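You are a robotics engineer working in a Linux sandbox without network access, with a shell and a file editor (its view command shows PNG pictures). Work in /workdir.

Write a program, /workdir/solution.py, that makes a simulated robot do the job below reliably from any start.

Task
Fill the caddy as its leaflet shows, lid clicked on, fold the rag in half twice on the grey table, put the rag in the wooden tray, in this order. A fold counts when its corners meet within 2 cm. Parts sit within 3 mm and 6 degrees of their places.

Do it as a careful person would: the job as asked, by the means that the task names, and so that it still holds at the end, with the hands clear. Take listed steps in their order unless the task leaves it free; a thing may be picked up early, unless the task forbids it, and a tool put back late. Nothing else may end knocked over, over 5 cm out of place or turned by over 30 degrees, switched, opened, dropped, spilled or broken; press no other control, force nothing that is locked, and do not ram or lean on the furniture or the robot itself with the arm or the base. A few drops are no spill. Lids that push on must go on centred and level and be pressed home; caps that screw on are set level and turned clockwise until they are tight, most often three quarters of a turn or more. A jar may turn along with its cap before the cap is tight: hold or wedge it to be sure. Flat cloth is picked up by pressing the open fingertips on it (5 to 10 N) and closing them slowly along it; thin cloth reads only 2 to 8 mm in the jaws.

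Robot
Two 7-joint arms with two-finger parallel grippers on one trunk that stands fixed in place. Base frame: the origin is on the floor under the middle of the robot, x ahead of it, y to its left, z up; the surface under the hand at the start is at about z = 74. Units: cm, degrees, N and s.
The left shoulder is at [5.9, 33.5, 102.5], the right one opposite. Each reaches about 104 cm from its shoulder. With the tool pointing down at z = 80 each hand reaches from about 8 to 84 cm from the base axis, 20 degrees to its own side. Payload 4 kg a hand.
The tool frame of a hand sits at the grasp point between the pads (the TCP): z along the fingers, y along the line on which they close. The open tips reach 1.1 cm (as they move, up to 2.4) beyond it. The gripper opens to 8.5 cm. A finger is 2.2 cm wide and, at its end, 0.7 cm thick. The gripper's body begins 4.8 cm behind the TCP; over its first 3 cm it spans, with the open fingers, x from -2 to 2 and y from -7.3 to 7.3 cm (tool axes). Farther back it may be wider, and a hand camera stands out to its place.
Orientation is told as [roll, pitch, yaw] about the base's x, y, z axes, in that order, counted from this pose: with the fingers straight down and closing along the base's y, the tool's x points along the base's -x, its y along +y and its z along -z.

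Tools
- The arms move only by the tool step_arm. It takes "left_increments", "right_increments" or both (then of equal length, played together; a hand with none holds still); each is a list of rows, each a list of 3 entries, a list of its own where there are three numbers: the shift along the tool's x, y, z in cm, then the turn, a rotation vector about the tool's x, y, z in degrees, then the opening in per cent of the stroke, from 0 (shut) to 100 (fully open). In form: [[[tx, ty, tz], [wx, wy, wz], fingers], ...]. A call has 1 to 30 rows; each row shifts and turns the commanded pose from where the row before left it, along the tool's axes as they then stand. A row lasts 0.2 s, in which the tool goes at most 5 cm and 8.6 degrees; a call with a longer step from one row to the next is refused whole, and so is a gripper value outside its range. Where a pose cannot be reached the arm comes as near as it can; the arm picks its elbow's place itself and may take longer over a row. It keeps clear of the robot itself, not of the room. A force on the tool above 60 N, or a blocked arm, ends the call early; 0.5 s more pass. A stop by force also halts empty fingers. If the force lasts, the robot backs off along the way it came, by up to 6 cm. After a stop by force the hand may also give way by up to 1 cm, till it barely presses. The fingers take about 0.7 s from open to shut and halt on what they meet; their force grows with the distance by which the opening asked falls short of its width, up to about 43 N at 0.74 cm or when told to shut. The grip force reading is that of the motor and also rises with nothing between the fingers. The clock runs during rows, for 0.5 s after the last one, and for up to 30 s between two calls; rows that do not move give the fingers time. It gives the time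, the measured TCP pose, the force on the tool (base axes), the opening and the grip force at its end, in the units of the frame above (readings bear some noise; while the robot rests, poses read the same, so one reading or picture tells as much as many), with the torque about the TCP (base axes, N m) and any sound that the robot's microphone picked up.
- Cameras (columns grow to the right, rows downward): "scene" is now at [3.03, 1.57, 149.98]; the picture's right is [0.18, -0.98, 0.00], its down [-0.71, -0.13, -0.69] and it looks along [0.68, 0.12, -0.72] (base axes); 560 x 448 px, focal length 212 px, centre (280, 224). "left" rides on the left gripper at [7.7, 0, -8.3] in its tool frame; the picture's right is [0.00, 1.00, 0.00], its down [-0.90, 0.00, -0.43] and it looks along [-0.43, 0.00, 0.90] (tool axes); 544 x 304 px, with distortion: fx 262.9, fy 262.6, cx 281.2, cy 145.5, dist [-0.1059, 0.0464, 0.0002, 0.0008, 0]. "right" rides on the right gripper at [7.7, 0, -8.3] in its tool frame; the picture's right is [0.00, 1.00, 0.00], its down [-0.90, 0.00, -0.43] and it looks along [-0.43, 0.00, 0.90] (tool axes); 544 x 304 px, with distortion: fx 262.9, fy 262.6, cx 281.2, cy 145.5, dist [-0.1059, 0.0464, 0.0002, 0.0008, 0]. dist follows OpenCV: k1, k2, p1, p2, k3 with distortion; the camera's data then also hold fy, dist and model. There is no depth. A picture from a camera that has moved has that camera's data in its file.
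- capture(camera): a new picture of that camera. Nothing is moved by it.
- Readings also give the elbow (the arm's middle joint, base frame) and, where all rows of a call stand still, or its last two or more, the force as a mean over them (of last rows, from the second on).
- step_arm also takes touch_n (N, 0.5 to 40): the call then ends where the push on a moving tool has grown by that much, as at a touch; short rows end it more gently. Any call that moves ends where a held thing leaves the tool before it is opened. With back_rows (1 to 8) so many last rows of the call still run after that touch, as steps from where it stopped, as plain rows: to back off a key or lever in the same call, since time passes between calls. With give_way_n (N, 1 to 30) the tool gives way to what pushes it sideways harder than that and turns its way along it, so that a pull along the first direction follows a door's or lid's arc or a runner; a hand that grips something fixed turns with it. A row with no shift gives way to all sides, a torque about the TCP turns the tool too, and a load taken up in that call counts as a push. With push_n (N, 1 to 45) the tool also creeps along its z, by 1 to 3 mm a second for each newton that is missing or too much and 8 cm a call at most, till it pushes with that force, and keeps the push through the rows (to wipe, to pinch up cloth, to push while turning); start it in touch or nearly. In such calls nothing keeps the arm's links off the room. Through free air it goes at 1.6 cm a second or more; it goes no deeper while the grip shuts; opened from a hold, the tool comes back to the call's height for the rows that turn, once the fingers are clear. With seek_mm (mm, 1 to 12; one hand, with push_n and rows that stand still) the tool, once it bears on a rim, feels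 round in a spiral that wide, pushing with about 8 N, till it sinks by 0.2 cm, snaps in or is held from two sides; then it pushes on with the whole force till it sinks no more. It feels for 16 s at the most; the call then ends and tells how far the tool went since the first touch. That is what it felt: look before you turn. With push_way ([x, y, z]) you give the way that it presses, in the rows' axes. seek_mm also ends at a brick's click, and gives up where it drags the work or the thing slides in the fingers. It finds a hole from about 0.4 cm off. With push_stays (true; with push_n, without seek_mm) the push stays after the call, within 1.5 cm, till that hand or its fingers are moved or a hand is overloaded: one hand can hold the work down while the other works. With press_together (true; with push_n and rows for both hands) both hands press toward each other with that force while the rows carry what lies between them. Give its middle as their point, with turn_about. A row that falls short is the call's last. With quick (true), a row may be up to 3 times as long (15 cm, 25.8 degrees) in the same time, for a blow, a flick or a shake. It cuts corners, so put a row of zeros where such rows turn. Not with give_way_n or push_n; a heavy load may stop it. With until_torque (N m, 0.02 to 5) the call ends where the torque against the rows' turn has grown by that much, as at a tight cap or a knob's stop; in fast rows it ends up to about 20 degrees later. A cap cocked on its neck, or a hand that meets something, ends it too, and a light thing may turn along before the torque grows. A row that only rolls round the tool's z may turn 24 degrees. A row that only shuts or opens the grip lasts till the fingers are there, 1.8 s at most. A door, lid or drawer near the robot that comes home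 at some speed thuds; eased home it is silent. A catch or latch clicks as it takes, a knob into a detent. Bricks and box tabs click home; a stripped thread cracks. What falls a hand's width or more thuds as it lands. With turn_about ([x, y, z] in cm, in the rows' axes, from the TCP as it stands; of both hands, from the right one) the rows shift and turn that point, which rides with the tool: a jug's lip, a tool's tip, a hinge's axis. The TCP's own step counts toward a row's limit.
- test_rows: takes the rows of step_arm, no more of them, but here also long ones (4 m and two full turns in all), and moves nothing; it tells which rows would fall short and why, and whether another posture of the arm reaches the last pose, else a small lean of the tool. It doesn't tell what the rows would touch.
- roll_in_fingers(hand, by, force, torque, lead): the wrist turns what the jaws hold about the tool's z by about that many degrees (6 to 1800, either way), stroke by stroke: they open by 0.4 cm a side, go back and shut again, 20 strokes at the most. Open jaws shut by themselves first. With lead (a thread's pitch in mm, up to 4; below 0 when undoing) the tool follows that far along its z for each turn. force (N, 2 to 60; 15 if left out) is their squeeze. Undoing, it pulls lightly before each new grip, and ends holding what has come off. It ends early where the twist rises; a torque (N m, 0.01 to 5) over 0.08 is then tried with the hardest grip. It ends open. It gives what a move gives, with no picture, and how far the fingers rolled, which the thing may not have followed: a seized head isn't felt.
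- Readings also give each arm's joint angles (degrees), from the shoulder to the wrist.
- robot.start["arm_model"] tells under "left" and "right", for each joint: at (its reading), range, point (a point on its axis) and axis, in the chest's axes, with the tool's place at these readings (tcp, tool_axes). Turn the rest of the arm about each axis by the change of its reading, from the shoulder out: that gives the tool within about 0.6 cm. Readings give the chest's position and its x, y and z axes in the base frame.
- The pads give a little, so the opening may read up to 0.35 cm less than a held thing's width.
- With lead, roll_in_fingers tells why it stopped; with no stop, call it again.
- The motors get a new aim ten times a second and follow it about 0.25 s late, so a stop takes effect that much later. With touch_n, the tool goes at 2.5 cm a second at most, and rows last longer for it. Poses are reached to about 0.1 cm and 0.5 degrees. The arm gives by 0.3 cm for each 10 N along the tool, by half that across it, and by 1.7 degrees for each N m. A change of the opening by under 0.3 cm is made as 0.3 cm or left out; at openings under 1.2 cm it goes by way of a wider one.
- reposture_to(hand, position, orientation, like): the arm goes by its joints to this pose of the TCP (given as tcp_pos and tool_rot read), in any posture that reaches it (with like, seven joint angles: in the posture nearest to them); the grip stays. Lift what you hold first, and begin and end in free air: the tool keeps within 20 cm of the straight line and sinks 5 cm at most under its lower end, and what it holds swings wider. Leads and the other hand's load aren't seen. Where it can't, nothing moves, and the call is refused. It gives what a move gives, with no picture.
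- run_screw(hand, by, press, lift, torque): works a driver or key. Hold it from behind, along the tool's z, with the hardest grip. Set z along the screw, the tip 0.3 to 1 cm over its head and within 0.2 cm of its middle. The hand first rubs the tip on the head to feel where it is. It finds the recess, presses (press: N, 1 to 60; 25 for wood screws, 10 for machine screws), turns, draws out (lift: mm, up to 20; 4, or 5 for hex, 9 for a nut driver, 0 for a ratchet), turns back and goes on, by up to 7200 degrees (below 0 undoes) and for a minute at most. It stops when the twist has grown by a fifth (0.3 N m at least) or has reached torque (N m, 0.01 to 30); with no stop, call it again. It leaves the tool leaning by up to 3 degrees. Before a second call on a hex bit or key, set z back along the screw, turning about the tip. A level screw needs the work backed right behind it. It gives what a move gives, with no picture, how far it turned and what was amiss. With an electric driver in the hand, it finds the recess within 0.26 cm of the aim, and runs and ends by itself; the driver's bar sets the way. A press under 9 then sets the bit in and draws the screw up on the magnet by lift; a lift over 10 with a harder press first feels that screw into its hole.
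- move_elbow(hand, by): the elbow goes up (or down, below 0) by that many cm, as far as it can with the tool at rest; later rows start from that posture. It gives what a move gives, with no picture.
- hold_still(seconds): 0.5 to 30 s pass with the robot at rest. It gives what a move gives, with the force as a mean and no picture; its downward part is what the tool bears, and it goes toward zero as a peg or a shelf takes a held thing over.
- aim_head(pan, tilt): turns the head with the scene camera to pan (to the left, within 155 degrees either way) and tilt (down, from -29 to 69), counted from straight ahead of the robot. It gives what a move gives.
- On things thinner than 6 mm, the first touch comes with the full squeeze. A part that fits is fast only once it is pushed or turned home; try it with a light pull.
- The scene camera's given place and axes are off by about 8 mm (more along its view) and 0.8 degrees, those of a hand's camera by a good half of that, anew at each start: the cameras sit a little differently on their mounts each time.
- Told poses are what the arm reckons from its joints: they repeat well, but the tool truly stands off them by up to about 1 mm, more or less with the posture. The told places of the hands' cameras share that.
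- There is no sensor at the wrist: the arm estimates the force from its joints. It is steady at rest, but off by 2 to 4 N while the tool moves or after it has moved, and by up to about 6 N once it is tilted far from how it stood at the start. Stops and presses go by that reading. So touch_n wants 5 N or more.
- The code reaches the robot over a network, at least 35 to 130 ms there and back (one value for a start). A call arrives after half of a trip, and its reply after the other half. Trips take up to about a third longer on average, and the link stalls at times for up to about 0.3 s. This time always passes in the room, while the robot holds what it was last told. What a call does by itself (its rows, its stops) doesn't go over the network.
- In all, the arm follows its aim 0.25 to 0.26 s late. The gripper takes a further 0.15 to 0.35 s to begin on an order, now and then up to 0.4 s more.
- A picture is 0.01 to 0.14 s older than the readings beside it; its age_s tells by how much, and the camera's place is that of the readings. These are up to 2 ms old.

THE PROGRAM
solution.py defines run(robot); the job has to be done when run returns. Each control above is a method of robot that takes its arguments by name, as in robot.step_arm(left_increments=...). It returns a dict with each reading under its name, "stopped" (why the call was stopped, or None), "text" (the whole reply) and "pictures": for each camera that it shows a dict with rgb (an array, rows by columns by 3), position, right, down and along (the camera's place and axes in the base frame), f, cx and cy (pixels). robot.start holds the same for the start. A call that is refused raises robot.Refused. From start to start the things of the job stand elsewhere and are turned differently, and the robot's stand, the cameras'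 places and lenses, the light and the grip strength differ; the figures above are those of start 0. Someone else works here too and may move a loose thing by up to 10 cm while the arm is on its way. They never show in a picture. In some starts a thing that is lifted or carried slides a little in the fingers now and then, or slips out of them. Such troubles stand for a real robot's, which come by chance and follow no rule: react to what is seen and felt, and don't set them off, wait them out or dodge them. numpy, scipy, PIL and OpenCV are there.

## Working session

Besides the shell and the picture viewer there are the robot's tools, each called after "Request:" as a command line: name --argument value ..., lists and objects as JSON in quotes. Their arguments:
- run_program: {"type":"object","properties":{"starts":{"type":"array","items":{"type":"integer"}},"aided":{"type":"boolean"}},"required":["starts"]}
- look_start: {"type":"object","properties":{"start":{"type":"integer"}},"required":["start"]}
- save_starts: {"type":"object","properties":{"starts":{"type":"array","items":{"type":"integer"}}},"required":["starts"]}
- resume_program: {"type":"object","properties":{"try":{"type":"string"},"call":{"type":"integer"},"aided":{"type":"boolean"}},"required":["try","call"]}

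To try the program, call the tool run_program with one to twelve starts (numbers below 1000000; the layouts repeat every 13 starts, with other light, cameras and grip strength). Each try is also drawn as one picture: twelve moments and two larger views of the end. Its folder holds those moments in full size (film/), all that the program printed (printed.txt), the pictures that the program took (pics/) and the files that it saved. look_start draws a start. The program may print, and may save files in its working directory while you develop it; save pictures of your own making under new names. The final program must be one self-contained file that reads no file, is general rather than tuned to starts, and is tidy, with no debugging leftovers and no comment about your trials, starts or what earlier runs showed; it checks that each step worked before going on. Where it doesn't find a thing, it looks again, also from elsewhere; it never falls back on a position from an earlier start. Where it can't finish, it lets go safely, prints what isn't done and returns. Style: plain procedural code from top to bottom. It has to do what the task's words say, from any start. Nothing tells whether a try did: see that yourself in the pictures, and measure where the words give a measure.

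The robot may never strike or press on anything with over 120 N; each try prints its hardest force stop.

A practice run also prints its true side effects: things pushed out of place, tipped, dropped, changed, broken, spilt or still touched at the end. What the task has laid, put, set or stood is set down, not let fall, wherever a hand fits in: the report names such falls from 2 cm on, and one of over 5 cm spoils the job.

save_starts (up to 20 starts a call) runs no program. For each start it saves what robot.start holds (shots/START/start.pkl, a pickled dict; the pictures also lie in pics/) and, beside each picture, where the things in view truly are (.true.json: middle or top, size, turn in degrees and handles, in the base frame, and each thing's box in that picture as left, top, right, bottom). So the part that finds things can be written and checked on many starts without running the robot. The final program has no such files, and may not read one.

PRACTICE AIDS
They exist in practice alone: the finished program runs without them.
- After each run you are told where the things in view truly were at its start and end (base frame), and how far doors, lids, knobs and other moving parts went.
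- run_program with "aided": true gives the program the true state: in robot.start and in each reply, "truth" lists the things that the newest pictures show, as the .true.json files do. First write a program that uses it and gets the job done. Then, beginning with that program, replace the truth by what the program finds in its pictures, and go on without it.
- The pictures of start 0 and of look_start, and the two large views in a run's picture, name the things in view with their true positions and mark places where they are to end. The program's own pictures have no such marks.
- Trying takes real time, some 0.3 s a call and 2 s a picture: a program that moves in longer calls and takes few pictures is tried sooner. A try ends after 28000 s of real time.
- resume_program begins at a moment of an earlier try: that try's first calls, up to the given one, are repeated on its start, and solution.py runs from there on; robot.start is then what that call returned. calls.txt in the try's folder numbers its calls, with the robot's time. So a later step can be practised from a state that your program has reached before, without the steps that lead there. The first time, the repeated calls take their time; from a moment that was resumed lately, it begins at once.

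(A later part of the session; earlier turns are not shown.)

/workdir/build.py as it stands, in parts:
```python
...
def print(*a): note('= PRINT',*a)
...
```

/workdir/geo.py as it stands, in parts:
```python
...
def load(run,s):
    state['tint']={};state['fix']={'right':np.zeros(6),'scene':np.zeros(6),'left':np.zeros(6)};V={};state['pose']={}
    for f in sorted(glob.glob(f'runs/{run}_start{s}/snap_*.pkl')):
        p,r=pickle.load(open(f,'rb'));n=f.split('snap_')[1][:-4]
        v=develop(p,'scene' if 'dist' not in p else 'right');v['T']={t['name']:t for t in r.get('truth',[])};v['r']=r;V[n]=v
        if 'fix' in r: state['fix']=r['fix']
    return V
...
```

```bash
cd /workdir && cat src/e_caddy.py
```

```text
# ---------------------------------------------------------------- filling the caddy

# In the leaflet's order. Heights are over a part's foot; the place is its foot's, in the axes of its base,
# whose rim stands that much higher. The label and the bristles point the leaflet's way at the caddy's yaw.
PARTS = {
    'jar': {'width': 5.0, 'opening': 7.5, 'tips': 3.3, 'top': 6.0, 'base': 'caddy', 'place': (-5, 2, 1), 'rim': 1.8},
    'lid': {'width': 5.2, 'opening': 7.2, 'tips': 0.35, 'top': 1.4, 'base': 'jar', 'place': (0, 0, 5.1), 'rim': 1.0},
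    'damper': {'width': 4.2, 'opening': 6.2, 'tips': 1.6, 'top': 3.4, 'base': 'caddy', 'place': (5, 2, 1), 'rim': 1.3},
    'brush': {'width': 1.4, 'opening': 3.4, 'tips': -0.1, 'top': 1.4, 'base': 'caddy', 'place': (0, -3.4, 1.9), 'rim': 0.9},
}
KEYED = ('jar', 'brush')
HOVER = 12.0


def place_of(name):
    base = state['pose'][PARTS[name]['base']]
    return np.r_[placed(PARTS[name]['place'], base), base[3:]]


def obstacles(but):
    """Upright cylinders (x, y, radius, top) round the things and round the leaflet behind the rag."""
    posts = [(state['middle'][0] + x, state['middle'][1] + y, 3, TABLE + top)
             for x, top in ((19, 8), (22, 17), (25, 27), (30, 27)) for y in range(-21, 22, 3)]
    for name in set(state['pose']) - set(but):
        pose = state['pose'][name]
        if name == 'caddy':
            plate = [(x, y, 3, 1) for x in np.linspace(-7, 7, 5) for y in (-3, 3)]
            raised = [(-5, 2, 3.25, 2.8), (5, 2, 2.8, 2.2), (-6, -3.4, 1.9, 2.8), (3, -3.4, 1.9, 2.8)]
            posts += [(*placed([x, y, 0], pose)[:2], radius, TABLE + top) for x, y, radius, top in plate + raised]
        elif name in ('brush', 'rest'):
            posts += [(*placed([x, 0, 0], pose)[:2], 1.8, pose[2] + 1.4) for x in np.linspace(-6, 6, 7)]
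        elif name in PARTS:
            posts.append((*pose[:2], PARTS[name]['width'] / 2, pose[2] + PARTS[name]['top']))
    return np.array(posts)


def clearance(position, axes, opening, posts):
    """The least gap between the right hand at that pose and the obstacles."""
    tip, side = tip_length(opening), opening / 2
    layers = [(1.1, side, tip), (1.1, side + 0.9, tip), (1.3, side + 1.5, tip - 1.5), (1.5, side + 2.6, tip - 3),
              (2, 3.5, -4.2), (2, 7.3, -4.2), (5, 6, -12), (6, 6, -22)]
    hand = [(x, y, z) for deep, wide, z in layers for x in (-deep, 0, deep) for y in (-wide, wide)]
    hand += [(x, y, -5.3) for x in (5.2, 10.2) for y in (-5.3, -1.8, 1.8, 5.3)]
    points = (position + np.array(hand) @ axes.T)[:, None]
    beside = np.linalg.norm(points[..., :2] - posts[:, :2], axis=2) - posts[:, 2]
    return np.maximum(beside, points[..., 2] - posts[:, 3]).min()


def hold_point(name, pose, pitch):
    """Where the fingers meet a part that stands at that pose."""
    return np.r_[pose[:2], max(pose[2] + PARTS[name]['tips'], TABLE + 0.1) + 1.1 * abs(np.sin(np.radians(pitch))) + 0.5]


def grasp_pose(name, point, yaw, pitch):
    """The tool pose that holds a part at that point."""
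    axes = pointing(yaw, pitch)
    return point - axes[:, 2] * (tip_length(PARTS[name]['width']) - 0.5), axes


def rate_grasp(name, point, yaw, pitch, posts):
    """How good a grasp is: room round the hand counts most, then an easy wrist."""
    position, axes = grasp_pose(name, point, yaw, pitch)
    twist = abs(wrap(yaw - easy_yaw('right', position)))
    lengths = [stretch('right', position + by, axes) for by in (0, 5 * Z, -HOVER * axes[:, 2])]
    if twist > 155 or min(lengths) < 26 or max(lengths) > 70.5:
        return -np.inf
    return min(clearance(position, axes, PARTS[name]['opening'], posts), 1.8) - twist / 400 - abs(pitch) / 40


def choose_grasp(name):
    """The yaw and pitch with which to take a part, and the yaw with which to set it down."""
    pose, place = state['pose'][name], place_of(name)
    under = ['jar'] if name == 'lid' else []
    on_caddy = ['caddy'] + under if np.linalg.norm((pose - place)[:2]) < 2 else []
    here, there = obstacles([name] + on_caddy + ['rest'] * (name == 'brush')), obstacles([name, 'caddy'] + under)
    turn = place[5] - pose[5] if name in KEYED else 0
    yaws = pose[5] + np.arange(0, 360, 180 if name == 'brush' else 10)
    options = []
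    for pitch in (0, 8, -8, 14, -14, 20, -20, 26, 32):
        taking = [rate_grasp(name, hold_point(name, pose, pitch), yaw, pitch, here) for yaw in yaws]
        setting = [rate_grasp(name, hold_point(name, place, pitch), yaw + turn, pitch, there) for yaw in yaws]
        for i, yaw in enumerate(yaws):
            j = i if name in KEYED else int(np.argmax(setting))
            options.append((taking[i] + setting[j], yaw, pitch, yaws[j] + turn))
    rating, yaw, pitch, last_yaw = max(options)
    note('= plan', name, np.array([rating, yaw % 360, pitch, last_yaw % 360]))  #dbg
    if rating == -np.inf:
        raise Trouble('the ' + name + ' is out of reach')
    return yaw, pitch, last_yaw


def read_label(sides=None):
    """Renews the jar's yaw from its green label, seen from these sides."""
    jar, angles = state['pose']['jar'], np.arange(360)
    outward = np.stack([np.cos(np.radians(angles)), np.sin(np.radians(angles)), 0 * angles], -1)
    votes, easy = np.zeros(360), easy_yaw('right', jar[:3])
    for side in easy + np.array([75, -75]) if sides is None else sides:
        view = look(jar[:3] + 3.5 * Z, easy + np.clip(wrap(side + 180 - easy), -150, 150), 21, -28)
        pose, share = fit([view], SHAPES['jar'], jar, SLIDE, (8, 4, 2))
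        note_fit('jar', pose, share, 'label')  #dbg
        if share < 0.5:
            raise Trouble('the jar is not where it was seen')
        wall = pose[:3] + 2.5 * outward + np.linspace(2.4, 4.0, 17)[:, None, None] * Z
        green = np.minimum(is_colour(sample(view, to_pixels(view, wall)), 'green').mean(0) * 3, 1)
        to_camera = (mount(view)[0] - wall[0]) * [1, 1, 0]
        facing = (to_camera * outward).sum(1) / np.linalg.norm(to_camera, axis=1)
        votes += np.maximum(facing - 0.3, 0) * (2 * green - 1)
    on_label = np.clip((59 - np.abs(wrap(angles - angles[:, None] + 90))) / 6 + 0.5, 0, 1)
    jar[5] = (on_label @ votes).argmax()
    note_fit('jar', jar, (on_label @ votes).max(), 'yaw')  #dbg


def hover_over(name):
    """Brings the open hand over a part, following it if it has been moved; gives the grasp."""
    for _ in range(5):
        known = state['pose'][name].copy()
        yaw, pitch, last_yaw = choose_grasp(name)
        position, axes = grasp_pose(name, hold_point(name, known, pitch), yaw, pitch)
        travel(position - HOVER * axes[:, 2], axes, PARTS[name]['opening'])
        if not measure(capture('right'), name):
            survey([name], [])
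        elif np.linalg.norm((state['pose'][name] - known)[:2]) < 1:
            return yaw + wrap(state['pose'][name][5] - known[5]), pitch, last_yaw
        if name == 'jar':
            read_label()
    raise Trouble('the ' + name + ' cannot be measured')


def take(name, position, axes):
    """Grips a part with the tool at that pose and lifts it a little."""
    part = PARTS[name]
    move({'right': [(position - (part['top'] - part['tips'] + 1.5) * axes[:, 2], axes, part['opening'])]})
    for _ in range(2):
        move({'right': [(position, axes, part['opening'])]}, step=0.5, touch_n=8)
        if np.linalg.norm(tool('right')[0] - position) < 0.3:
            break
    else:
        raise Trouble('the fingers met something beside the ' + name)
    jaws(['right'], np.maximum(part['width'] + np.array([0.5, 0, -0.3, -0.9, -1.5, -1.5]), 0.5))
    if abs(width('right') - part['width']) > 0.45:
        raise Trouble('the jaws missed the ' + name)
    state['taken'] = position, axes
    shift('right', 1.2 * Z, step=0.6)


def is_holding():
    return state['taken'] is not None and width('right') > state['opening']['right'] + 0.4


def carry(name, position, axes, foot):
    """Takes the held part close to its place, low over the table till something tall is in its way."""
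    start, start_axes = tool('right')
    posts, grip = obstacles([name]), state['opening']['right']
    tall, reach = posts[posts[:, 3] > TABLE + 3.5], 9 if name == 'brush' else 4
    low, high = TABLE + np.array([4.2, 8.6]) - (axes @ foot)[2]
    way = np.linspace(np.r_[start, attitude('right', start, start_axes)],
                      np.r_[position, attitude('right', position, axes)], 25)
    way = [(np.r_[p[:2], low], about(p[3:6], 1) @ pointing(p[6]), grip) for p in way]
    free = [clearance(p, a, PARTS[name]['width'], posts) > 0.7
            and np.all(np.linalg.norm(p[:2] - tall[:, :2], axis=1) > tall[:, 2] + reach)
            for p, a, _ in way + [(np.r_[place_of(name)[:2], low], axes, grip)]]
    if all(free):
        path = [way[0], way[-1]]
    else:
        last = way[max(free.index(False) - 1, 0)]
        path = ([way[0], last] if free[0] else []) + [(np.r_[p[:2], high], a, grip) for p, a, _ in (last, way[-1])]
    move({'right': path}, step=2.5)
    if not is_holding():
        raise Trouble('the ' + name + ' has slipped out')


def renew_seated():
    for name in state['seated']:
        state['pose'][name] = place_of(name)


def find_base(view, name):
    """Renews the pose of a part's base and of what sits on it; tells whether it stands where it stood."""
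    base = PARTS[name]['base']
    known = state['pose'][base].copy()
    if not measure(view, base, 0.3):
        raise Trouble('the ' + base + ' is not where it was seen')
    if base == 'caddy':
        renew_seated()
    return np.linalg.norm((state['pose'][base] - known)[:2]) < 1


def held_foot(view, name, foot):
    """Where the held part's foot is, in tool axes, now that it may have slid in the fingers."""
    position, axes = tool('right')
    guess = np.r_[position + axes @ foot, 0, 0, place_of(name)[5]]
    tries = [(sunk, (6, 3, 2)) for sunk in np.arange(-0.5, 2.1, 0.5)] + [(0, (20, 10, 5, 3, 2))]
    held, share = max((fit([view], SHAPES[name], guess - np.r_[sunk * Z, 0, 0, 0], np.eye(6)[:3] * 0.5, reaches)
                       for sunk, reaches in tries), key=lambda found: found[1])
    note_fit(name, held, share, 'held', guess)  #dbg
    return axes.T @ (held[:3] - position) if share > 0.3 else foot


def line_up(name, foot, last_yaw, pitch):
    """Sees the held part and its place in one picture; gives the tool pose that seats the part."""
    planned = place_of(name)[5]
    for _ in range(4):
        axes = pointing(last_yaw + (place_of(name)[5] - planned) * (name in KEYED), pitch)
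        carry(name, place_of(name)[:3] - axes @ (CAMERA + 14 * about(Y, -8.5) @ Z), axes, foot)
        view = capture('right')
        foot = held_foot(view, name, foot)
        if find_base(view, name):
            axes = pointing(last_yaw + (place_of(name)[5] - planned) * (name in KEYED), pitch)
            return place_of(name)[:3] - axes @ foot, axes, foot
    raise Trouble('the caddy cannot be measured')


def is_on_rim(name, foot):
    position, axes = tool('right')
    return (position + axes @ foot)[2] > place_of(name)[2] + 0.15 + PARTS[name]['rim'] / 2


def set_down(name, foot, last_yaw, pitch):
    """Lowers the held part into its place, feeling for it if it bears on the rim, and lets go."""
    part, grip = PARTS[name], state['opening']['right']
    for _ in range(3):
        position, axes, foot = line_up(name, foot, last_yaw, pitch)
        move({'right': [(np.r_[position[:2], tool('right')[0][2]], axes, grip)]}, step=2)
        move({'right': [(position + (part['rim'] + 0.8) * Z, axes, grip)]}, step=2)
        for _ in range(3):
            move({'right': [(position - 0.8 * Z, axes, grip)]}, step=0.25, touch_n=6)
            note('= touch', name, tool('right')[0] - position, state['reply']['right_wrist_force'], state['snapped'])  #dbg
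            if not is_on_rim(name, foot) or state['reply']['right_wrist_force'][2] > 4:
                break
        if is_on_rim(name, foot):
            foot = held_foot(capture('right'), name, foot)
        if is_on_rim(name, foot):
            jaws(['right'], [grip] * 5, push_n=10, seek_mm=5, push_way=(axes.T @ -Z).tolist())
            note('= SEEK', name, tool('right')[0] - position, state['reply']['stopped'])  #dbg
        if not is_on_rim(name, foot):
            jaws(['right'], part['width'] + np.array([0, 1.2, 1.2, 1.2]))
            state['taken'], state['pose'][name] = None, place_of(name)
            shift('right', (part['top'] - part['tips'] + 1.5) * Z, step=1.5)
            return
        shift('right', 2 * Z, step=1)
    raise Trouble('the ' + name + ' does not go into its place')


def press_lid():
    """Presses the lid home with the shut fingertips; tells whether it has clicked."""
    top = state['pose']['lid'][:3] + PARTS['lid']['top'] * Z
    position, axes = within_reach('right', top, pointing(attitude('right', *tool('right'))[3]))
    move({'right': [(position + 2 * Z, axes, 0)] * 4 + [(position + 0.8 * Z, axes, 0)]}, step=1)
    for force in (25, 40):
        jaws(['right'], [0] * 10, push_n=force)
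        note('= press', force, tool('right')[0] - position, state['snapped'])  #dbg
        if state['snapped']:
            break
    shift('right', 3 * Z, step=1.5)
    return state['snapped']


def is_in_place(name):
    """Looks at a part that was set down, together with its base."""
    position, axes = tool('right')
    travel(hold_point(name, place_of(name), 0) - (HOVER + 3.5) * axes[:, 2], axes, STROKE)
    view = capture('right')
    if not (measure(view, name, 0.35) and (name == 'lid' or find_base(view, name))):
        return False
    if name == 'jar':
        read_label(state['pose']['caddy'][5] - 90 + np.array([-45, 45]))
    error = state['pose'][name] - place_of(name)
    note('= check', name, error[:3], wrap(error[5]).round(1))  #dbg
    turned_right = name not in KEYED or abs(wrap(error[5])) < 3.5
    return np.linalg.norm(error[:2]) < (0.2 if name == 'brush' else 0.45) and abs(error[2]) < 0.7 and turned_right


def lower_and_open():
    """Lowers a part that is in the jaws till it bears, opens them and draws the hand back."""
    if is_holding():
        shift('right', (TABLE + 1 - tool('right')[0][2]) * Z, step=0.4, touch_n=6)
    state['taken'] = None
    jaws(['right'], [min(max(state['opening']['right'], width('right') + 2), STROKE)] * 4)
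    shift('right', -5 * tool('right')[1][:, 2] + 2 * Z, step=1.5)


def put_back(name):
    """Frees the hand after a trouble; a part that is still held goes back to where it was taken."""
    if is_holding():
        (position, axes), (here, axes_here), grip = state['taken'], tool('right'), state['opening']['right']
        level = max(here[2], position[2]) + 4
        try:
            move({'right': [(np.r_[here[:2], level], axes_here, grip), (np.r_[position[:2], level], axes, grip)]}, step=2)
        except Trouble as trouble:
            print('On the way back:', trouble)
    if state['taken']:
        state['pose'][name] = np.r_[flat(tool('right')[0]), state['pose'][name][3:]]
    lower_and_open()


def stand_up(name, middle, top):
    """Grips a tipped part across its axis, turns it toward upright and sets it down where it first stood."""
    tilt, posts = np.degrees(np.arccos(top[2])), obstacles([name])
    point, home = np.r_[middle[:2], max(middle[2], TABLE + 1.8)], flat(state['home'][name]) + BODIES[name]['half'] * Z
    options = []
    for yaw, way in ((bearing(top) + 180, 1), (bearing(top), -1)):
        for pitch in range(-24, 57, 8):
            last_pitch = np.clip(pitch + way * tilt, -24, 56)
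            still_tilted = tilt - abs(last_pitch - pitch)
            options += [(rate_grasp(name, point, yaw + askew, pitch, posts) - min(still_tilted, 30) / 20 - abs(askew) / 20,
                         yaw + askew, pitch, last_pitch) for askew in (0, -12, 12, -25, 25)]
    rating, yaw, pitch, last_pitch = max(options)
    if rating == -np.inf:
        raise Trouble('the tipped ' + name + ' is out of reach')
    sideways = easy_yaw('right', home) + np.r_[-130:-50:10, 60:140:10]
    last_yaw = max(sideways, key=lambda yaw: rate_grasp(name, home, yaw, last_pitch, posts))
    note('= stand', name, np.array([rating, yaw % 360, pitch, last_yaw, last_pitch]))  #dbg
    position, axes = grasp_pose(name, point, yaw, pitch)
    travel(*within_reach('right', point + 11 * Z, pointing(yaw)), PARTS[name]['opening'])
    take(name, position, axes)
    grip = state['opening']['right']
    move({'right': [(position + 5 * Z, axes, grip),
                    (*within_reach('right', point + 7 * Z, pointing(yaw)), grip),
                    (*within_reach('right', flat(home) + 9 * Z, pointing(last_yaw)), grip),
                    (*grasp_pose(name, home + 4 * Z, last_yaw, last_pitch), grip)]}, step=3)
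    state['pose'][name] = state['home'][name].copy()
    lower_and_open()
    travel(*within_reach('right', home + 14 * Z, pointing(last_yaw)))


def likely_places(name):
    """Where a round part may be: where it was last known, then wherever its colours show on the table."""
    yield flat(state['pose'][name])
    for rough, _ in spots(next(lookout_pictures([])), BODIES[name]['patch'] + (2.3,), state['middle'] + [6, -30, 0], 40):
        yield rough[:3]


def recover(name):
    """Finds a round part again after a trouble and, if it has tipped over, stands it up."""
    for _ in range(5):
        for near in likely_places(name):
            views = [look(near + 3 * Z, easy_yaw('right', near) + twist, 32, -15) for twist in (120, 0, -120)]
            pose = search(views, name, near, 13)
            if pose is not None and settle(views, name, pose)[1] > 0.5:
                state['pose'][name] = pose
                return
            found = find_tipped(views, name, near)
            if found is not None:
                break
        else:
            raise Trouble('the ' + name + ' cannot be found')
        state['pose'][name][:3] = found[0] - BODIES[name]['half'] * Z
        stand_up(name, *found)
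    raise Trouble('the ' + name + ' does not stand')


def find_caddy_again():
    caddy = state['pose']['caddy'][:3]
    if not measure(look(caddy, easy_yaw('right', caddy), 40, 10), 'caddy', 0.4):
        survey(['caddy'], [])
    renew_seated()


def install(name):
    """Moves a part to its place in the caddy, trying again till it is seen to sit there."""
    troubled = False
    for _ in range(7):
        try:
            if troubled:
                find_caddy_again()
            if troubled and name in BODIES:
                recover(name)
            troubled = False
            if name == 'jar':
                read_label()
            yaw, pitch, last_yaw = hover_over(name)
            position, axes = grasp_pose(name, hold_point(name, state['pose'][name], pitch), yaw, pitch)
            take(name, position, axes)
            set_down(name, axes.T @ (state['pose'][name][:3] - position), last_yaw, pitch)
            clicked = name != 'lid' or press_lid()
            if is_in_place(name) and clicked:
                state['seated'].append(name)
                return
        except Trouble as trouble:
            print('Trying again:', trouble)
            troubled = True
            put_back(name)
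    raise Trouble('the ' + name + ' is not in its place')


def fill_caddy():
    for _ in range(3):
        views = []
        survey(['caddy'], views)
        if calibrate(views[:2]):
            break
    else:
        raise Trouble('the camera cannot be set by the caddy')
    survey(PARTS, views)
    state['home'] = {name: state['pose'][name].copy() for name in PARTS}
    state['pose']['rest'] = state['home']['brush']
    for name in PARTS:
        install(name)
```

```bash
cd /workdir && cat src/f_rag.py src/y_debug.py src/z_run.py; cat x2.py x3.py; cat lc.sh lg.sh
```

```text
# ---------------------------------------------------------------- finding the rag, the table's edge and the tray

PARKED = {'left': np.array([22.0, 27, 102]), 'right': np.array([40.0, -42, 108])}
IN_PLACE = np.zeros(6)


def rag_rim(view, centre, half, height=0.1):
    """The rim of the largest blue patch within that square, taken to lie at that height over the table."""
    rgb, grid = from_above(view, centre, half, height)
    blue, blueness = is_colour(rgb, 'blue'), (rgb[..., 2] - rgb[..., 0]) / (rgb[..., 2] + rgb[..., 0] + 20)
    if blue.sum() * CELL ** 2 < 20:
        raise Trouble('the rag cannot be seen')
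    mask = (blue & (blueness > 0.45 * np.percentile(blueness[blue], 70))).astype(np.uint8)
    contours = cv2.findContours(mask, cv2.RETR_EXTERNAL, cv2.CHAIN_APPROX_NONE)[0]
    columns, rows = max(contours, key=cv2.contourArea)[:, 0].T
    return grid[rows, columns]


def farthest(rim, way):
    """The point of a rim that lies farthest that way, on the table."""
    return flat(rim[np.argsort(rim @ way)[-3:]].mean(0))


def rectangle(rim):
    """The yaw of the least rectangle round a rim, its sides (ahead and across) and the share of it that is filled."""
    points = rim[:, :2].astype(np.float32)
    yaw = (cv2.minAreaRect(points)[2] + 45) % 90 - 45
    sides = np.ptp(rim @ about(Z, yaw), axis=0)[:2]
    return yaw, sides, cv2.contourArea(points) / max(sides.prod(), 1)


def corners_of(rim):
    """The corners of a rim: near left, near right, far right, far left."""
    turn = about(Z, rectangle(rim)[0])
    return np.array([farthest(rim, turn @ [x, y, 0]) for x, y in ((-1, 1), (-1, -1), (1, -1), (1, 1))])


def table_edge(view, corners):
    """The x of the table's front edge: where it first gets darker, from the rag toward the robot."""
    rgb, grid = from_above(view, (corners[0] + corners[1]) / 2, 14, 0)
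    light = np.where(is_colour(rgb, 'blue'), np.nan, rgb[..., 2])
    rise, xs = np.median(np.nan_to_num(light[:, 2:] - light[:, :-2]), 0), grid[0, 1:-1, 0]
    peak = np.flatnonzero((rise >= 0.5 * rise.max()) & (rise >= np.roll(rise, 1)))[-1]
    near = np.abs(xs - xs[peak]) < 0.5
    return np.average(xs[near], weights=np.abs(rise[near]) + 1e-6)


def find_spread_rag():
    """The spread rag's corners and its shape; also notes the table's edge and sets the scene camera by the rag.

    It is seen from two opposite sides, so that what is left of the camera's mounting error cancels.
    """
    jaws(['right'], [STROKE] * 3)
    for distance in (55, 58, 64):
        views = [look(state['middle'] - 8 * about(Z, yaw) @ X, yaw, distance) for yaw in (90, 270)]
        rims = [rag_rim(view, state['middle'], 35) for view in views]
        first, second = [corners_of(rim) for rim in rims]
        corners = (first + second) / 2
        state['middle'] = corners.mean(0)
        note('= two', (first - second)[:, :2].ravel(), [table_edge(view, corners) for view in views])  #dbg
        if rectangle(rims[0])[2] > 0.8 and np.abs(first - second).max() < 1.6:
            break
    else:
        raise Trouble('the rag does not lie spread out')
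    state['edge'] = np.mean([table_edge(view, corners) for view in views])
    unwind('right', PARKED['right'])
    view, shape = capture('scene'), {'rim': rims[0] + (corners - first).mean(0), 'contrast': (-1, 0, 1)}
    for reach in (12, 6, 3, 2):
        pairs, fix = match(view, shape, IN_PLACE, reach)[0], state['fix']['scene']
        state['fix']['scene'] = fix + solve(lambda s: misses(pairs, IN_PLACE, fix + s), np.full(6, 0.8), reach / 2)
    note_rag('spread', corners, match(view, shape, IN_PLACE, 2)[1])  #dbg
    return corners, shape


def look_with_left(target, yaw):
    position, axes = within_reach('left', flat(target), pointing(yaw, 10), CAMERA + 48 * about(Y, -15.5) @ Z)
    move({'left': [(position, axes, STROKE)]})
    return capture('left')


def find_tray():
    """Looks for the tray on the left of the rag, with the head and then with the left hand."""
    centre = state['middle'] + 35 * Y
    for yaw in (None, 180, 140, 220):
        pose = search([capture('scene') if yaw is None else look_with_left(centre, yaw)], 'tray', centre, 18)
        if pose is not None:
            state['pose']['tray'] = pose
            return
    raise Trouble('the tray cannot be found')


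# ---------------------------------------------------------------- holding the rag

OVERHANG = 2.9      # how far corners are laid out over the table's edge
SCOOP_AT = 1.8      # how far off that edge the right hand takes them
SCOOP_IN = 2.0      # and how far in from their side
LOOSE = 2.4         # the opening that lets cloth go


def at_tips(hand, point, axes, opening=0):
    """A goal for move, given by the place of the shut fingertips."""
    return (*within_reach(hand, point, axes), opening)


def tips(hand):
    position, axes = tool(hand)
    return position + axes @ SHUT_TIPS


def sideways(lean):
    """Axes for the right hand, leaned so that its fingers point left and close one over the other."""
    return about(X, lean) @ pointing(180)


def on_pad(point, axes, opening, asked=None):
    """A goal for move that has the lower finger's tip at that point while the jaws stand at that opening."""
    upward = axes[:, 1] * np.sign(axes[2, 1])
    return point - tip_length(opening) * axes[:, 2] + upward * opening / 2, axes, opening if asked is None else asked


def has_cloth(hand):
    return 0.1 < width(hand) < 1.5


def hover_on_cloth(points, axes, opening, height):
    """Brings open fingertips to that height over points of the rag."""
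    paths = {}
    for hand in points:
        low = points[hand] - axes[hand][:, 2] * tip_length(opening) + 1.1 * np.linalg.norm(axes[hand][:2, 2]) * Z
        paths[hand] = [(low + above * Z, axes[hand], opening) for above in (12, height)]
    move(paths)


def keep_shutting(hands):
    """Shuts the jaws fully; cloth that shifts in them may end a call early, so it is given a second one."""
    for _ in range(3):
        try:
            return jaws(hands, [0] * 3)
        except Trouble as trouble:
            print('While pinching:', trouble)


def scoop(corner):
    """Takes corners that hang over the table's edge, with one finger under them; gives the hand's lean."""
    point, lean, wide = np.array([state['edge'] - SCOOP_AT, corner[1] + SCOOP_IN, TABLE]), 45, 8
    while stretch('right', point - 0.5 * Y - sideways(lean) @ SHUT_TIPS, sideways(lean)) < 24.6 and lean > 30:
        lean -= 1
    way_in = [((-0.5, -5, 12), 20), ((-0.5, -4.5, 5), 28), ((-0.3, -4.5, 2), lean - 13), ((-0.2, -4, -3), lean - 9),
              ((0, -0.5, -3), lean), ((0, -0.5, -1), lean), ((0, 0, 0), lean)]
    goals = [on_pad(point + offset, sideways(angle), wide) for offset, angle in way_in]
    openings = [wide, 7, 6, 5, 4, 3, 2.3, 1.6, 1, 0.5, 0, 0, 0, 0]
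    move({'right': [(point + [10, -10, 22], pointing(180), wide)] + goals[:2]})
    move({'right': goals[2:4]}, step=1.5)
    move({'right': goals[4:]}, step=1)
    try:
        move({'right': [on_pad(point, sideways(lean), now, asked) for now, asked in zip(openings, openings[1:])]})
    except Trouble as trouble:
        print('While scooping:', trouble)
        keep_shutting(['right'])
    if not has_cloth('right'):
        raise Trouble('the jaws missed the corners of the rag')
    return lean


def carry_rag(stance, stations, step):
    """Leads both hands through the goals that stance gives for each station, and checks that they still hold."""
    goals = [stance(*station) for station in stations]
    move({hand: [goal[hand] for goal in goals] for hand in HANDS}, step)
    if not all(has_cloth(hand) for hand in HANDS):
        raise Trouble('the rag has slipped out')


def let_go(back, rises):
    """Opens both hands and draws the right hand's lower finger out from under the cloth."""
    point, axes, (left, left_axes) = tips('right'), tool('right')[1], tool('left')
    openings = [0, 0.8, 1.6, LOOSE, LOOSE, LOOSE]
    move({'right': [on_pad(point, axes, now, asked) for now, asked in zip(openings, openings[1:])],
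          'left': [(left, left_axes, LOOSE)] * 5})
    move({'right': [on_pad(point + back * out + rise * Z, axes, LOOSE) for out, rise in zip((2.5, 4.5), rises)],
          'left': [(left + rise * Z, left_axes, LOOSE) for rise in (2, 5)]}, step=0.8)


# ---------------------------------------------------------------- folding the rag

SLACK, OUT, DZ, TOP = 0.4, 9, 0.4, 37
FIRST_YAW, SECOND_YAW = 75, 88      # the way from the rag's free sides to its first fold, as each fold is laid


def pinch_sides():
    """Pinches the middles of the spread rag's left and right sides; gives its corners and the two holds."""
    for _ in range(4):
        corners, shape = find_spread_rag()
        find_tray()
        ahead = unit(corners[2:].sum(0) - corners[:2].sum(0))
        left, right = (corners[0] + corners[3]) / 2, (corners[1] + corners[2]) / 2
        askew = 0.18 * (left - right) @ ahead
        points = {'left': left - 2.3 * np.cross(Z, ahead) - (0.27 + askew) * ahead,
                  'right': right + 3 * np.cross(Z, ahead) - (0.27 - askew) * ahead}
        yaws = {'left': bearing(ahead) + 90, 'right': bearing(ahead) + 270}
        for hand, y in zip(HANDS, (20, -22)):
            unwind(hand, np.array([45.0, y, 100]), yaws[hand])
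        axes = {hand: pointing(yaws[hand]) for hand in HANDS}
        hover_on_cloth(points, axes, 4.5, 1)
        share = match(capture('scene'), shape, IN_PLACE, 2)[1]
        note('= still there', share)  #dbg
        if share > 0.35:
            jaws(HANDS, [4.5] * 4, push_n=7)
            try:
                jaws(HANDS, np.r_[np.linspace(4.5, 0, 12), 0, 0], push_n=7)
            except Trouble as trouble:
                print('While pinching:', trouble)
                keep_shutting(HANDS)
            if all(has_cloth(hand) for hand in HANDS):
                return corners, points, axes
            jaws(HANDS, np.linspace(0.5, 4.5, 12), push_n=3)
        move({hand: [(tool(hand)[0] + 15 * Z, axes[hand], 4.5)] for hand in HANDS})
        unwind('left', PARKED['left'])
    raise Trouble('the rag cannot be pinched')


def fold_once():
    """Lifts the rag by its middle line, so that it hangs doubled, and draws it flat over the table's edge.

    It ends pointing away from the robot, with its left corners over the edge and the left hand still on the fold.
    """
    corners, points, axes = pinch_sides()
    ahead = unit(corners[2:].sum(0) - corners[:2].sum(0))
    depth, breadth = np.linalg.norm(corners[3] - corners[0]), np.linalg.norm(corners[1] - corners[0])
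    middle, yaw, edge, turn = corners.mean(0) - 0.27 * ahead, bearing(ahead), state['edge'], about(Z, FIRST_YAW)
    corner = np.array([edge - OVERHANG, min(5, middle[1] + 8), TABLE])
    x, y, _ = corner + turn @ [depth / 2 - 1.5, -breadth / 2, 0]

    def stance(x, y, height, heading, lean):
        swing = about(Z, heading - yaw)
        leans = {'left': about(np.cross(Z, ahead), lean), 'right': np.eye(3)}
        return {hand: at_tips(hand, [x, y, TABLE + height] + swing @ (points[hand] - middle),
                              swing @ leans[hand] @ axes[hand]) for hand in HANDS}

    carry_rag(stance, [(middle[0] - 4, middle[1], 9, yaw, 0), (edge - 1, y - 9, depth / 2 + 1, 0, 0)], 3)
    carry_rag(stance, [(edge - 1, y - 9, 11, 0, 0), (edge + 7, y - 9, 9, 0.3 * FIRST_YAW, 0),
                       (edge + 13, y - 7.5, 7.5, 0.7 * FIRST_YAW, 4.5),
                       (x - 4 * turn[0, 0], y - 4 * turn[1, 0], 4.5, FIRST_YAW, 10.5), (x, y, 1.2, FIRST_YAW, 15)], 2)
    jaws(['right'], [LOOSE] * 3)
    shift('right', 3 * Z, step=1)
    shift('right', np.array([-6, -8, 12]))
    seen = farthest(rag_rim(capture('scene'), corner, 8, -0.6), turn @ [-1, 1, 0])
    note_fold('once', turn, seen, corner)  #dbg
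    if np.linalg.norm(seen - corner) > 2.5:
        raise Trouble('the first fold has come out askew')
    return (corner + seen) / 2 + 0.2 * Y


def fold_again(corner):
    """Lifts the doubled rag by its near end, draws its tail onto the table and lays the held end on the tail's end."""
    lean, turn = scoop(corner), about(Z, SECOND_YAW)
    across, ahead, origin = turn @ X, turn @ -Y, np.array([state['edge'], min(corner[1] - 1, state['pose']['tray'][1] - 32), TABLE])
    apart = about(Z, SECOND_YAW - FIRST_YAW) @ (flat(tips('left')) - flat(tips('right'))) - SLACK * across
    out = max(-OUT, 18.5 - state['edge'])

    def stance(forward, aside, height, lean, left_lean, left_rise, yaw=SECOND_YAW):
        point = origin + forward * ahead + aside * across + height * Z
        left_axes = about(Z, yaw) @ about(X, -left_lean) @ about(Y, 12) @ pointing(90)
        return {'right': at_tips('right', point, sideways(lean)),
                'left': at_tips('left', point + about(Z, yaw - SECOND_YAW) @ apart + left_rise * Z, left_axes)}

    forward, aside = (tips('right') - origin) @ ahead, (tips('right') - origin) @ across
    carry_rag(stance, [(forward, aside, 3, lean, 0, 0, FIRST_YAW), (forward + 1, aside, 14, 40, 5, DZ, FIRST_YAW),
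                       (-2, 0, 30, 30, 10, DZ), (out, 0, TOP, 30, 10, DZ)], 3)
    peek('top', turn, origin)  #dbg
    carry_rag(stance, [(out, 0, 22, 30, 10, DZ)], 2.5)
    peek('low', turn, origin)  #dbg
    carry_rag(stance, [(1, 0, 18, 30, 5, DZ), (11, 0, 15, 30, 0, DZ), (23.5, 0, 15, 30, 0, DZ)], 2.5)
    tail = farthest(rag_rim(capture('scene'), origin + 5 * ahead, 7, 0.2), -ahead - across)
    note_fold('tail', turn, tail, origin)  #dbg
    forward, aside = (tail - origin) @ ahead - 0.1, (tail - origin) @ across - 0.25
    aside += SCOOP_IN + 0.4 - 0.15 * aside
    carry_rag(stance, [(forward + 14.5, 0.2 * aside, 14.2, 33, 0, 0), (forward + 10, 0.5 * aside, 11.8, 37, 2, 0),
                       (forward + 6, 0.8 * aside, 7.8, 40, 4, 0.3), (forward + 3.2, aside, 3.5, lean, 5, 0.8)], 1.5)
    carry_rag(stance, [(forward + 1.7, aside, 1.9, lean, 5, 1.2), (forward + 0.8, aside, 1.6, lean, 5, 1.2),
                       (forward + 0.8, aside, 1.2, lean, 5, 0.8)], 0.7)
    let_go(-Y, (0.3, 3))
    move({'right': [at_tips('right', tips('right') + [8, -8, 14], pointing(180), LOOSE)],
          'left': [(tool('left')[0] + [8, 0, 14], pointing(90 + SECOND_YAW), LOOSE)]})
    return tail


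def find_folded_rag(near, tag):
    """The corners of the rag's rim once it is folded twice; the near right one is where its own corners meet."""
    rim = rag_rim(capture('scene'), near + [9, 7.5, 0], 18, 0.6)
    note_fold(tag, about(Z, SECOND_YAW), corners_of(rim)[1], near, rectangle(rim))  #dbg
    return corners_of(rim)


def slide_to_edge(corner, y):
    """Presses on the folded rag and slides it till its corners hang over the table's edge; gives their place."""
    goal, axes = np.array([state['edge'] - OVERHANG - 0.1, y, TABLE]), pointing(90 + SECOND_YAW)
    move({'left': [(corner + [5, 6.5, height], axes, 7.7) for height in (10, 2.8)]})
    jaws(['left'], [7.7] * 8, push_n=5)
    shift('left', goal - corner, step=0.6, push_n=5)
    shift('left', 14 * Z)
    return goal


def lay_in_tray(corner, length):
    """Carries the folded rag by its corners and by its far fold, and draws it down into the tray."""
    turn, wide = about(Z, SECOND_YAW), 5
    across, ahead = turn @ X, turn @ -Y
    point, axes = corner + (length - 1) * ahead + 2.6 * across, about(ahead, -8) @ pointing(180 + SECOND_YAW)
    move({'left': [(point + 10 * across + 20 * Z, pointing(180 + SECOND_YAW), wide)]})
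    lean = scoop(corner)
    hover_on_cloth({'left': point}, {'left': axes}, wide, 1.5)
    jaws(['left'], [wide] * 8, push_n=6)
    pressed = tool('left')[0]
    move({'left': [(pressed - ahead * (wide - opening) / 2, axes, opening - 0.4)
                   for opening in np.r_[np.linspace(wide, 0.6, 12), 0.6, 0.6]]}, push_n=6)
    keep_shutting(['left'])
    start = flat(tips('right'))
    apart = flat(tips('left')) - start - 0.8 * ahead

    def stance(point, height, lean, left_lean):
        return {'right': at_tips('right', point + height * Z, sideways(lean)),
                'left': at_tips('left', point + height * Z + apart, about(X, left_lean) @ axes)}

    carry_rag(stance, [(start, 3, lean, 0), (start + [2, 5, 0], 10, 45, 5), (start + [6, 9, 0], 19, 40, 10)], 2.5)
    measure(capture('scene'), 'tray', 0.3)
    note_fold('lifted', turn, corner, corner)  #dbg
    goal = flat(state['pose']['tray']) - 7.5 * ahead - 4.5 * across
    carry_rag(stance, [(goal + 14 * across, 19, 55, 20), (goal + 14 * across, 14, 60, 20), (goal + 10 * across, 10, 55, 20),
                       (goal + 4 * across, 5, 45, 15), (goal, 1.7, 35, 10)], 2)
    let_go(-0.7 * unit(tool('right')[1][:, 2] * [1, 1, 0]), (1.5, 5))
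    move({'right': [at_tips('right', tips('right') + [0, -17, 13], sideways(20), LOOSE)],
          'left': [(tool('left')[0] + 14 * Z, tool('left')[1], LOOSE)]})


import builtins, pickle, os
np.set_printoptions(precision=2, suppress=True, linewidth=200)
NAMES={'caddy':'paste caddy','jar':'paste jar','lid':'jar lid','damper':'sponge damper','brush':'round brush','tray':'wooden tray'}
DBG={'n':0,'T':{}}
def note(*a):
    with open('log.txt','a') as f: builtins.print(*a,file=f)
def note_call(rows,options):
    r=state['reply'];ex=[l[:140] for l in r['text'].split('\n') if l and not l.startswith(('clock','left_','right_','chest','head pan','left joints','right joints','stops so'))]
    s=f"  t={r['clock']} {options or ''}"
    for h in rows: s+=f" | {h[0]} {r[h+'_tcp_pos']} {r[h+'_tool_rot']} F{r[h+'_wrist_force']} w{r[h+'_width']} J{np.round(r[h+'_joint angles']).astype(int).tolist()}"
    bad=(r['stopped'] and ('touch_n' not in options or 'left the' in r['stopped'])) or 'out of reach' in r['text']
    note(('!!' if bad else '')+s.replace(', ',' '),r['stopped'] or '',ex or '')
def note_picture(camera,r):
    import sys
    r={**state['reply'],**r};DBG['n']+=1;f=sys._getframe(2);tag=f.f_code.co_name
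    if tag=='look': tag=f.f_back.f_code.co_name
    DBG['now']={t['name']:t for t in r.get('truth',[])};DBG['T'].update(DBG['now'])
    pickle.dump((r['pictures'][camera],{**{k:v for k,v in r.items() if k!='pictures'},'fix':dict(state['fix']),'pose':{k:v.copy() for k,v in state['pose'].items()}}),open(f"snap_{DBG['n']:02d}_{tag}.pkl",'wb'))
    note(f"  picture {DBG['n']} {tag}")
def note_fit(name,pose,share,tag,guess=None):
    t=DBG['now'].get(NAMES[name]);e=''
    if t and 'centre' in t:
        tp=np.array([*t['centre'][:2],t['centre'][2]-t['size'][2]/2,0,0,t['yaw']+90*(name=='tray')]);d=pose-tp;R=pointing(attitude('right',*tool('right'))[3])*[1,1,-1]
        e=f"err {R.T@d[:3]} {wrap(d[5]):.1f}"+(f" TILT {t['tilt']}" if t['tilt']>2 and name!='brush' else '')
        if guess is not None: e+=f" slip {R.T@(tp-guess)[:3]}"
    note(f"= fit {DBG['n']} {name} {tag or ''} {share:.2f} {e}")
def note_end():
    T=DBG['T']
    if 'paste caddy' not in T: return
    c=T['paste caddy'];o='= END'
    for n in PARTS:
        t=T.get(NAMES[n])
        if t: o+=f" {n} {about(Z,-c['yaw'])@(np.array(t['centre'])-c['centre']+[0,0,1.4-t['size'][2]/2])-PARTS[n]['place']}"+(f" {wrap(t['yaw']-c['yaw'])}" if n in KEYED else '')
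    note(o)


def note_tipped(name,found,score):
    t=DBG['now'].get(NAMES[name])
    if found is None or t is None: return note('= tipped',name,found,t)
    note(f"= tipped {DBG['n']} {name} {score:.2f} err {found[0]-t['centre']} tilt {np.degrees(np.arccos(found[1][2])):.0f} at {bearing(found[1]):.0f} true {t['tilt']} {t['yaw']} {t.get('foot_top_z')}")
def note_rag(tag,c,*more):
    t=DBG['T'].get('rag');tb=DBG['T'].get('grey table')
    if tb and 'top' not in tb: tb={'top':tb['centre']}
    note('= '+tag,*more,*([] if t is None else ['err',str((c-t['own_corners'])[:,:2].ravel().round(1)),'edge %.2f'%(state['edge']-tb['top'][0]+30)]))
def note_fold(tag,turn,seen,plan,*more):
    t=DBG['now'].get('rag');B=np.array([turn@-Y,turn@X]);f=lambda v:str((B@v).round(1));o=f'= {tag} w {width("left")} {width("right")}'+(f' seen {f(seen-plan)}' if tag not in('TRAY','lifted') else '')
    if t:
        c=np.array(t['own_corners']);g=max(np.linalg.norm(c[i]-c[j]) for i in range(4) for j in range(4))
        m={'once':c[[0,3]],'tail':c[[1,2]]}.get(tag,c).mean(0)
        o+=f' true {f(m-plan)} 03 {f(c[0]-c[3])} 12 {f(c[1]-c[2])}'
        if tag not in('once','tail'): o+=f' top {f((c[0]+c[3]-c[1]-c[2])/2)} MAX {g:.1f} h {t["top_z"]}'
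    note(o,*[np.hstack(m).round(2) for m in more])
def peek(tag,turn,origin): pass
# ---------------------------------------------------------------- the job

def run(robot):
    state.update(robot=robot, reply=robot.start, opening={hand: STROKE for hand in HANDS}, tint={}, pose={},
                 fix={camera: np.zeros(6) for camera in ('left', 'right', 'scene')}, seated=[], taken=None, snapped=False)
    note('== start', os.getcwd().split('start')[-1])  #dbg
    try:
        for hand in HANDS:
            unwind(hand, PARKED[hand])
        state['middle'] = corners_of(rag_rim(capture('scene'), [55, 5], 45)).mean(0)
        fill_caddy()
        note_end()  #dbg
        first = fold_once()
        corners = find_folded_rag(fold_again(first), 'FOLD')
        find_tray()
        corner = slide_to_edge(corners[1], min(first[1] - 0.5, state['pose']['tray'][1] - 29))
        find_folded_rag(corner, 'slid')
        lay_in_tray(corner, np.linalg.norm(corners[2] - corners[1]))
        unwind('right', PARKED['right'])
        measure(look_with_left(state['pose']['tray'], 180), 'tray')
        note_fold('TRAY', about(Z, SECOND_YAW), corner, state['pose']['tray'][:3])  #dbg
    except Trouble as trouble:
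        note('!! GAVE UP', trouble)
        capture('scene')
_carry=carry;DONE=set()
def carry(name,position,axes,foot):
    k=int(os.getcwd().split('start')[-1]);rng=np.random.default_rng(k+len(name))
    if k>=64 and name not in DONE and name!='brush' and (name!='lid' or k%2):
        DONE.add(name);p,R=tool('right');g=state['opening']['right'];yaw=attitude('right',p,R)[3]
        q=p+rng.uniform(.3,1)*(place_of(name)[:3]-p)*(1 if name=='jar' else .7);q[2]=p[2]+(4 if name=='jar' else 8)
        move({'right':[(np.r_[p[:2],q[2]],R,g),(q,R,g)]})
        q[2]=p[2]+4
        move({'right':[(q,pointing(easy_yaw('right',q)+rng.uniform(-60,60),50 if name!='lid' else 10),g)]})
        jaws(['right'],[8]*3);state['opening']['right']=8
        raise Trouble('test drop')
    return _carry(name,position,axes,foot)
def install(name): pass
def note_end(): pass
K=int(os.getcwd().split('start')[-1])
def peek(tag,turn,origin):
    r=state['robot'].capture(camera='right');t={t['name']:t for t in r.get('truth',[])}.get('rag')
    if t:
        B=np.array([turn@-Y,turn@X,Z]);c=(np.array(t['own_corners'])-origin)@B.T;note('= X',tag,c[1].round(1),c[2].round(1))
#!/bin/bash
for d in $(ls -d runs/$1_start* | sort -t t -k3 -n); do grep -hE '^(== |= (two|spread|still|PRINT|END|SEEK|once|tail|FOLD|slid|lifted|TRAY|fit [0-9]* tray|tipped|stand|X)|!!)' $d/log.txt | sed 's/np.float64//g; s/  */ /g; s/\[ /[/g' | cut -c1-${2:-220}; done
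#!/bin/bash
for d in $(ls -d runs/$1_start* | sort -t t -k3 -n); do grep -hE '^(=|!!)' $d/log.txt | cut -c1-${2:-170}; done
```

```bash
cd /workdir && ls shots | tr '\n' ' '; ls shots/0 shots/0/pics; python3 - <<'E'
import json
d=json.load(open('shots/0/pics/000_scene.true.json'))
print(json.dumps(d)[:3500])
E
ls runs | tail -30 | tr '\n' ' '; ls runs/037_start58; cat mock2.py; cat sm.py; cat geo.py
```

```text
0 1 10 11 12 2 3 4 5 6 7 8 9 shots/0:
pics
start.pkl

shots/0/pics:
000_left.json
000_left.png
000_left.true.json
000_right.json
000_right.png
000_right.true.json
000_scene.json
000_scene.png
000_scene.true.json
{"time_s": 0.0, "things": [{"name": "paste caddy", "centre": [49.2, -24.7, 75.4], "size": [19.0, 11.0, 2.8], "yaw": -88.0, "tilt": 0, "foot_top_z": [74.0, 76.8], "box": [342, 271, 397, 305]}, {"name": "paste jar", "centre": [71.3, -11.2, 77.0], "size": [5.0, 5.0, 6.0], "yaw": 64.0, "tilt": 0, "foot_top_z": [74.0, 80.0], "box": [328, 228, 341, 244]}, {"name": "sponge damper", "centre": [70.8, -19.3, 75.7], "size": [4.2, 4.2, 3.4], "yaw": -79.0, "tilt": 0, "foot_top_z": [74.0, 77.4], "box": [346, 236, 357, 247]}, {"name": "round brush", "centre": [60.2, -26.9, 75.9], "size": [15.0, 1.4, 1.4], "yaw": -76.0, "tilt": 15, "foot_top_z": [75.0, 76.7], "box": [354, 260, 390, 265]}, {"name": "jar lid", "centre": [80.4, -25.3, 74.7], "size": [5.2, 5.2, 1.4], "yaw": -108.0, "tilt": 0, "foot_top_z": [74.0, 75.4], "box": [357, 225, 369, 234]}, {"name": "rag", "centre": [59.5, 10.2, 74.1], "corners": [[74.1, -8.0, 74.1], [74.0, 28.2, 74.3], [44.0, 29.0, 74.1], [44.1, -7.2, 74.1]], "top_z": 74.3, "own_corners": [[44.0, 29.0, 74.1], [44.1, -7.2, 74.1], [74.1, -8.0, 74.1], [74.0, 28.2, 74.3]], "lies_open": 1.0, "box": [232, 224, 327, 291]}, {"name": "grey table", "top": [70.3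, 11.0, 74.0], "size": [102.0, 58.0], "yaw": -90.0}, {"name": "wooden tray", "top": [59.3, 46.5, 74.5], "size": [21.6, 25.6], "yaw": -90.0}, {"name": "brush rest", "centre": [59.7, -25.4, 74.9], "size": [11.0, 3.6, 1.9], "yaw": -76.0, "tilt": 0, "foot_top_z": [74.0, 75.9], "box": [353, 259, 381, 269]}]}
032_start57 032_start58 032_start59 032_start60 032_start61 032_start62 032_start63 033_start63 034_start55 034_start58 034_start61 034_start63 034_start65 034_start66 034_start69 034_start70 035_start47 035_start52 035_start55 035_start58 036_start52 036_start55 036_start58 036_start61 037_start52 037_start53 037_start55 037_start56 037_start58 037_start62 calls.txt
film
film.png
log.txt
pics
printed.txt
snap_01_run.pkl
snap_02_lookout_pictures.pkl
snap_03_lookout_pictures.pkl
snap_04_calibrate.pkl
snap_05_calibrate.pkl
snap_06_calibrate.pkl
snap_07_find_spread_rag.pkl
snap_08_find_spread_rag.pkl
snap_09_find_spread_rag.pkl
snap_10_find_spread_rag.pkl
snap_11_run.pkl
solution.py
# dry run with perception replaced by the start's truth, to reach every line
import sys,os,random
exec(open('/workdir/mock.py').read().split('for k in sys.argv')[0])
for k in sys.argv[1:]:
    d=f'/tmp/mock_start{k}';os.makedirs(d,exist_ok=True);os.chdir(d);random.seed(int(k))
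    if os.path.exists('log.txt'): os.remove('log.txt')
    m=M(int(k));G={};exec(open('/workdir/solution.py').read(),G);T={t['name']:t for t in m.truth};st=G['state']
    def tp(n):
        t=T[G['NAMES'][n]]
        if n=='tray': return np.r_[t['top'][:2],74,0,0,0]
        return np.array([*t['centre'][:2],t['centre'][2]-t['size'][2]/2,0,0,t['yaw']],float)
    G['search']=lambda v,n,c,h:tp(n);G['calibrate']=lambda v:True
    G['settle']=lambda v,n,p:(p.copy(),1 if len(v)<3 else random.choice([0,1]));G['fit']=lambda v,s,p,f,r=0:(p.copy(),1)
    G['width']=lambda h:st['opening'][h]+((1.5 if st['opening'][h]>.6 else .9) if random.random()>.03 else 0)
    f=G['find_tipped'];G['find_tipped']=lambda v,n,p:(f(v,n,p),(tp(n)[:3]+[0,0,2.5],np.array(random.choice([[0,0,1.],[.6,.8,0]]))))[1]
    G['read_label']=lambda s=None:True
    rr=G['rag_rim'];sc=None
    def rag_rim(v,c,h,z=.1):
        sc=G['develop'](m.start['pictures']['scene'],'scene');r=rr(sc,[55,5],45)
        if h>20: return r
        if z<0: return np.array([c]*4)
        r=(r-r.mean(0))*[.6,.42,1]
        return r+np.array([c[0],c[1],74])+(np.array([9,7.5,0]) if h<10 else 0)*(1 if z>0 else 0)+(np.array([7,5,0]) if z<0 else 0)
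    re_=G['rectangle'];G['rectangle']=lambda r:(*re_(r)[:2],.9)
    te=G['table_edge'];G['table_edge']=lambda v,c:(te(G['develop'](m.start['pictures']['scene'],'scene'),c),T['grey table']['top'][0]-30)[1]
    G['rag_rim']=rag_rim;G['has_cloth']=lambda h:True
    ma=G['match'];G['match']=lambda *a:(ma(*a)[0],1)
    o=m.step_arm
    def sa(**kw):
        r=o(**kw);r['text']='heard: snap';return r
    m.step_arm=sa;G['run'](m);print('mock ok',k,m.r['clock'],st['seated']);os.system("grep -E '^(!!|= PRINT|= stand|= TRAY)' log.txt | cut -c1-700 | tail -8")
import sys,glob,pickle,cv2
from mont import mont
ims=[]
for a in sys.argv[4:]:
    r,s,idx=a.split(':')
    for i in idx.split(','):
        f=glob.glob(f'runs/{r}_start{s}/snap_{int(i):02d}_*.pkl')[0]
        im=pickle.load(open(f,'rb'))[0]['rgb'][...,::-1].copy();cv2.putText(im,f.split('snap_')[1][:-4],(5,16),0,.5,(0,0,255),1);ims.append(im)
mont(ims,int(sys.argv[2]),'v/'+sys.argv[1]+'.png',float(sys.argv[3]))
import pickle,glob,sys
exec(''.join(open('src/'+f).read() for f in ('a_head.py','b_motion.py','c_camera.py','d_find.py')))
np.set_printoptions(precision=2,suppress=True,linewidth=200)
NAMES={'caddy':'paste caddy','jar':'paste jar','lid':'jar lid','damper':'sponge damper','brush':'round brush'}
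def load(run,s):
    state['tint']={};state['fix']={'right':np.zeros(6),'scene':np.zeros(6),'left':np.zeros(6)};V={};state['pose']={}
    for f in sorted(glob.glob(f'runs/{run}_start{s}/snap_*.pkl')):
        p,r=pickle.load(open(f,'rb'));n=f.split('snap_')[1][:-4]
        v=develop(p,'scene' if 'dist' not in p else 'right');v['T']={t['name']:t for t in r.get('truth',[])};v['r']=r;V[n]=v
        if 'fix' in r: state['fix']=r['fix']
    return V
def get(V,tag): return [V[n] for n in V if n.endswith(tag) or n.startswith(tag)][0]
def tpose(t,dz=None): return np.array([*t['centre'][:2],t['centre'][2]-(t['size'][2]/2 if dz is None else dz),0,0,t['yaw']],float)
def big(v,k=4): return cv2.resize(np.clip(v['rgb'][...,::-1],0,255).astype(np.uint8),None,fx=k,fy=k,interpolation=cv2.INTER_CUBIC)
def draw(v,shape,pose,im=None,k=4,col=(0,0,255),edges=0):
    if im is None: im=big(v,k)
    pts,n=outline(v,shape,pose);px=to_pixels(v,placed(pts,pose))
    for q in px: cv2.circle(im,tuple(np.round((q+.5)*k-.5).astype(int).tolist()),1,col,-1)
    if edges:
        o=find_edges(v,px,n,shape['contrast'],edges)
        for q in (px+n*o[:,None])[np.isfinite(o)]: cv2.circle(im,tuple(np.round((q+.5)*k-.5).astype(int).tolist()),1,(0,255,0),-1)
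    return im
def crop(im,v,P,w,h,k=4):
    q=to_pixels(v,np.array(P,float))*k;x=int(np.clip(q[0]-w/2,0,im.shape[1]-w));y=int(np.clip(q[1]-h/2,0,im.shape[0]-h));return im[y:y+h,x:x+w]
```

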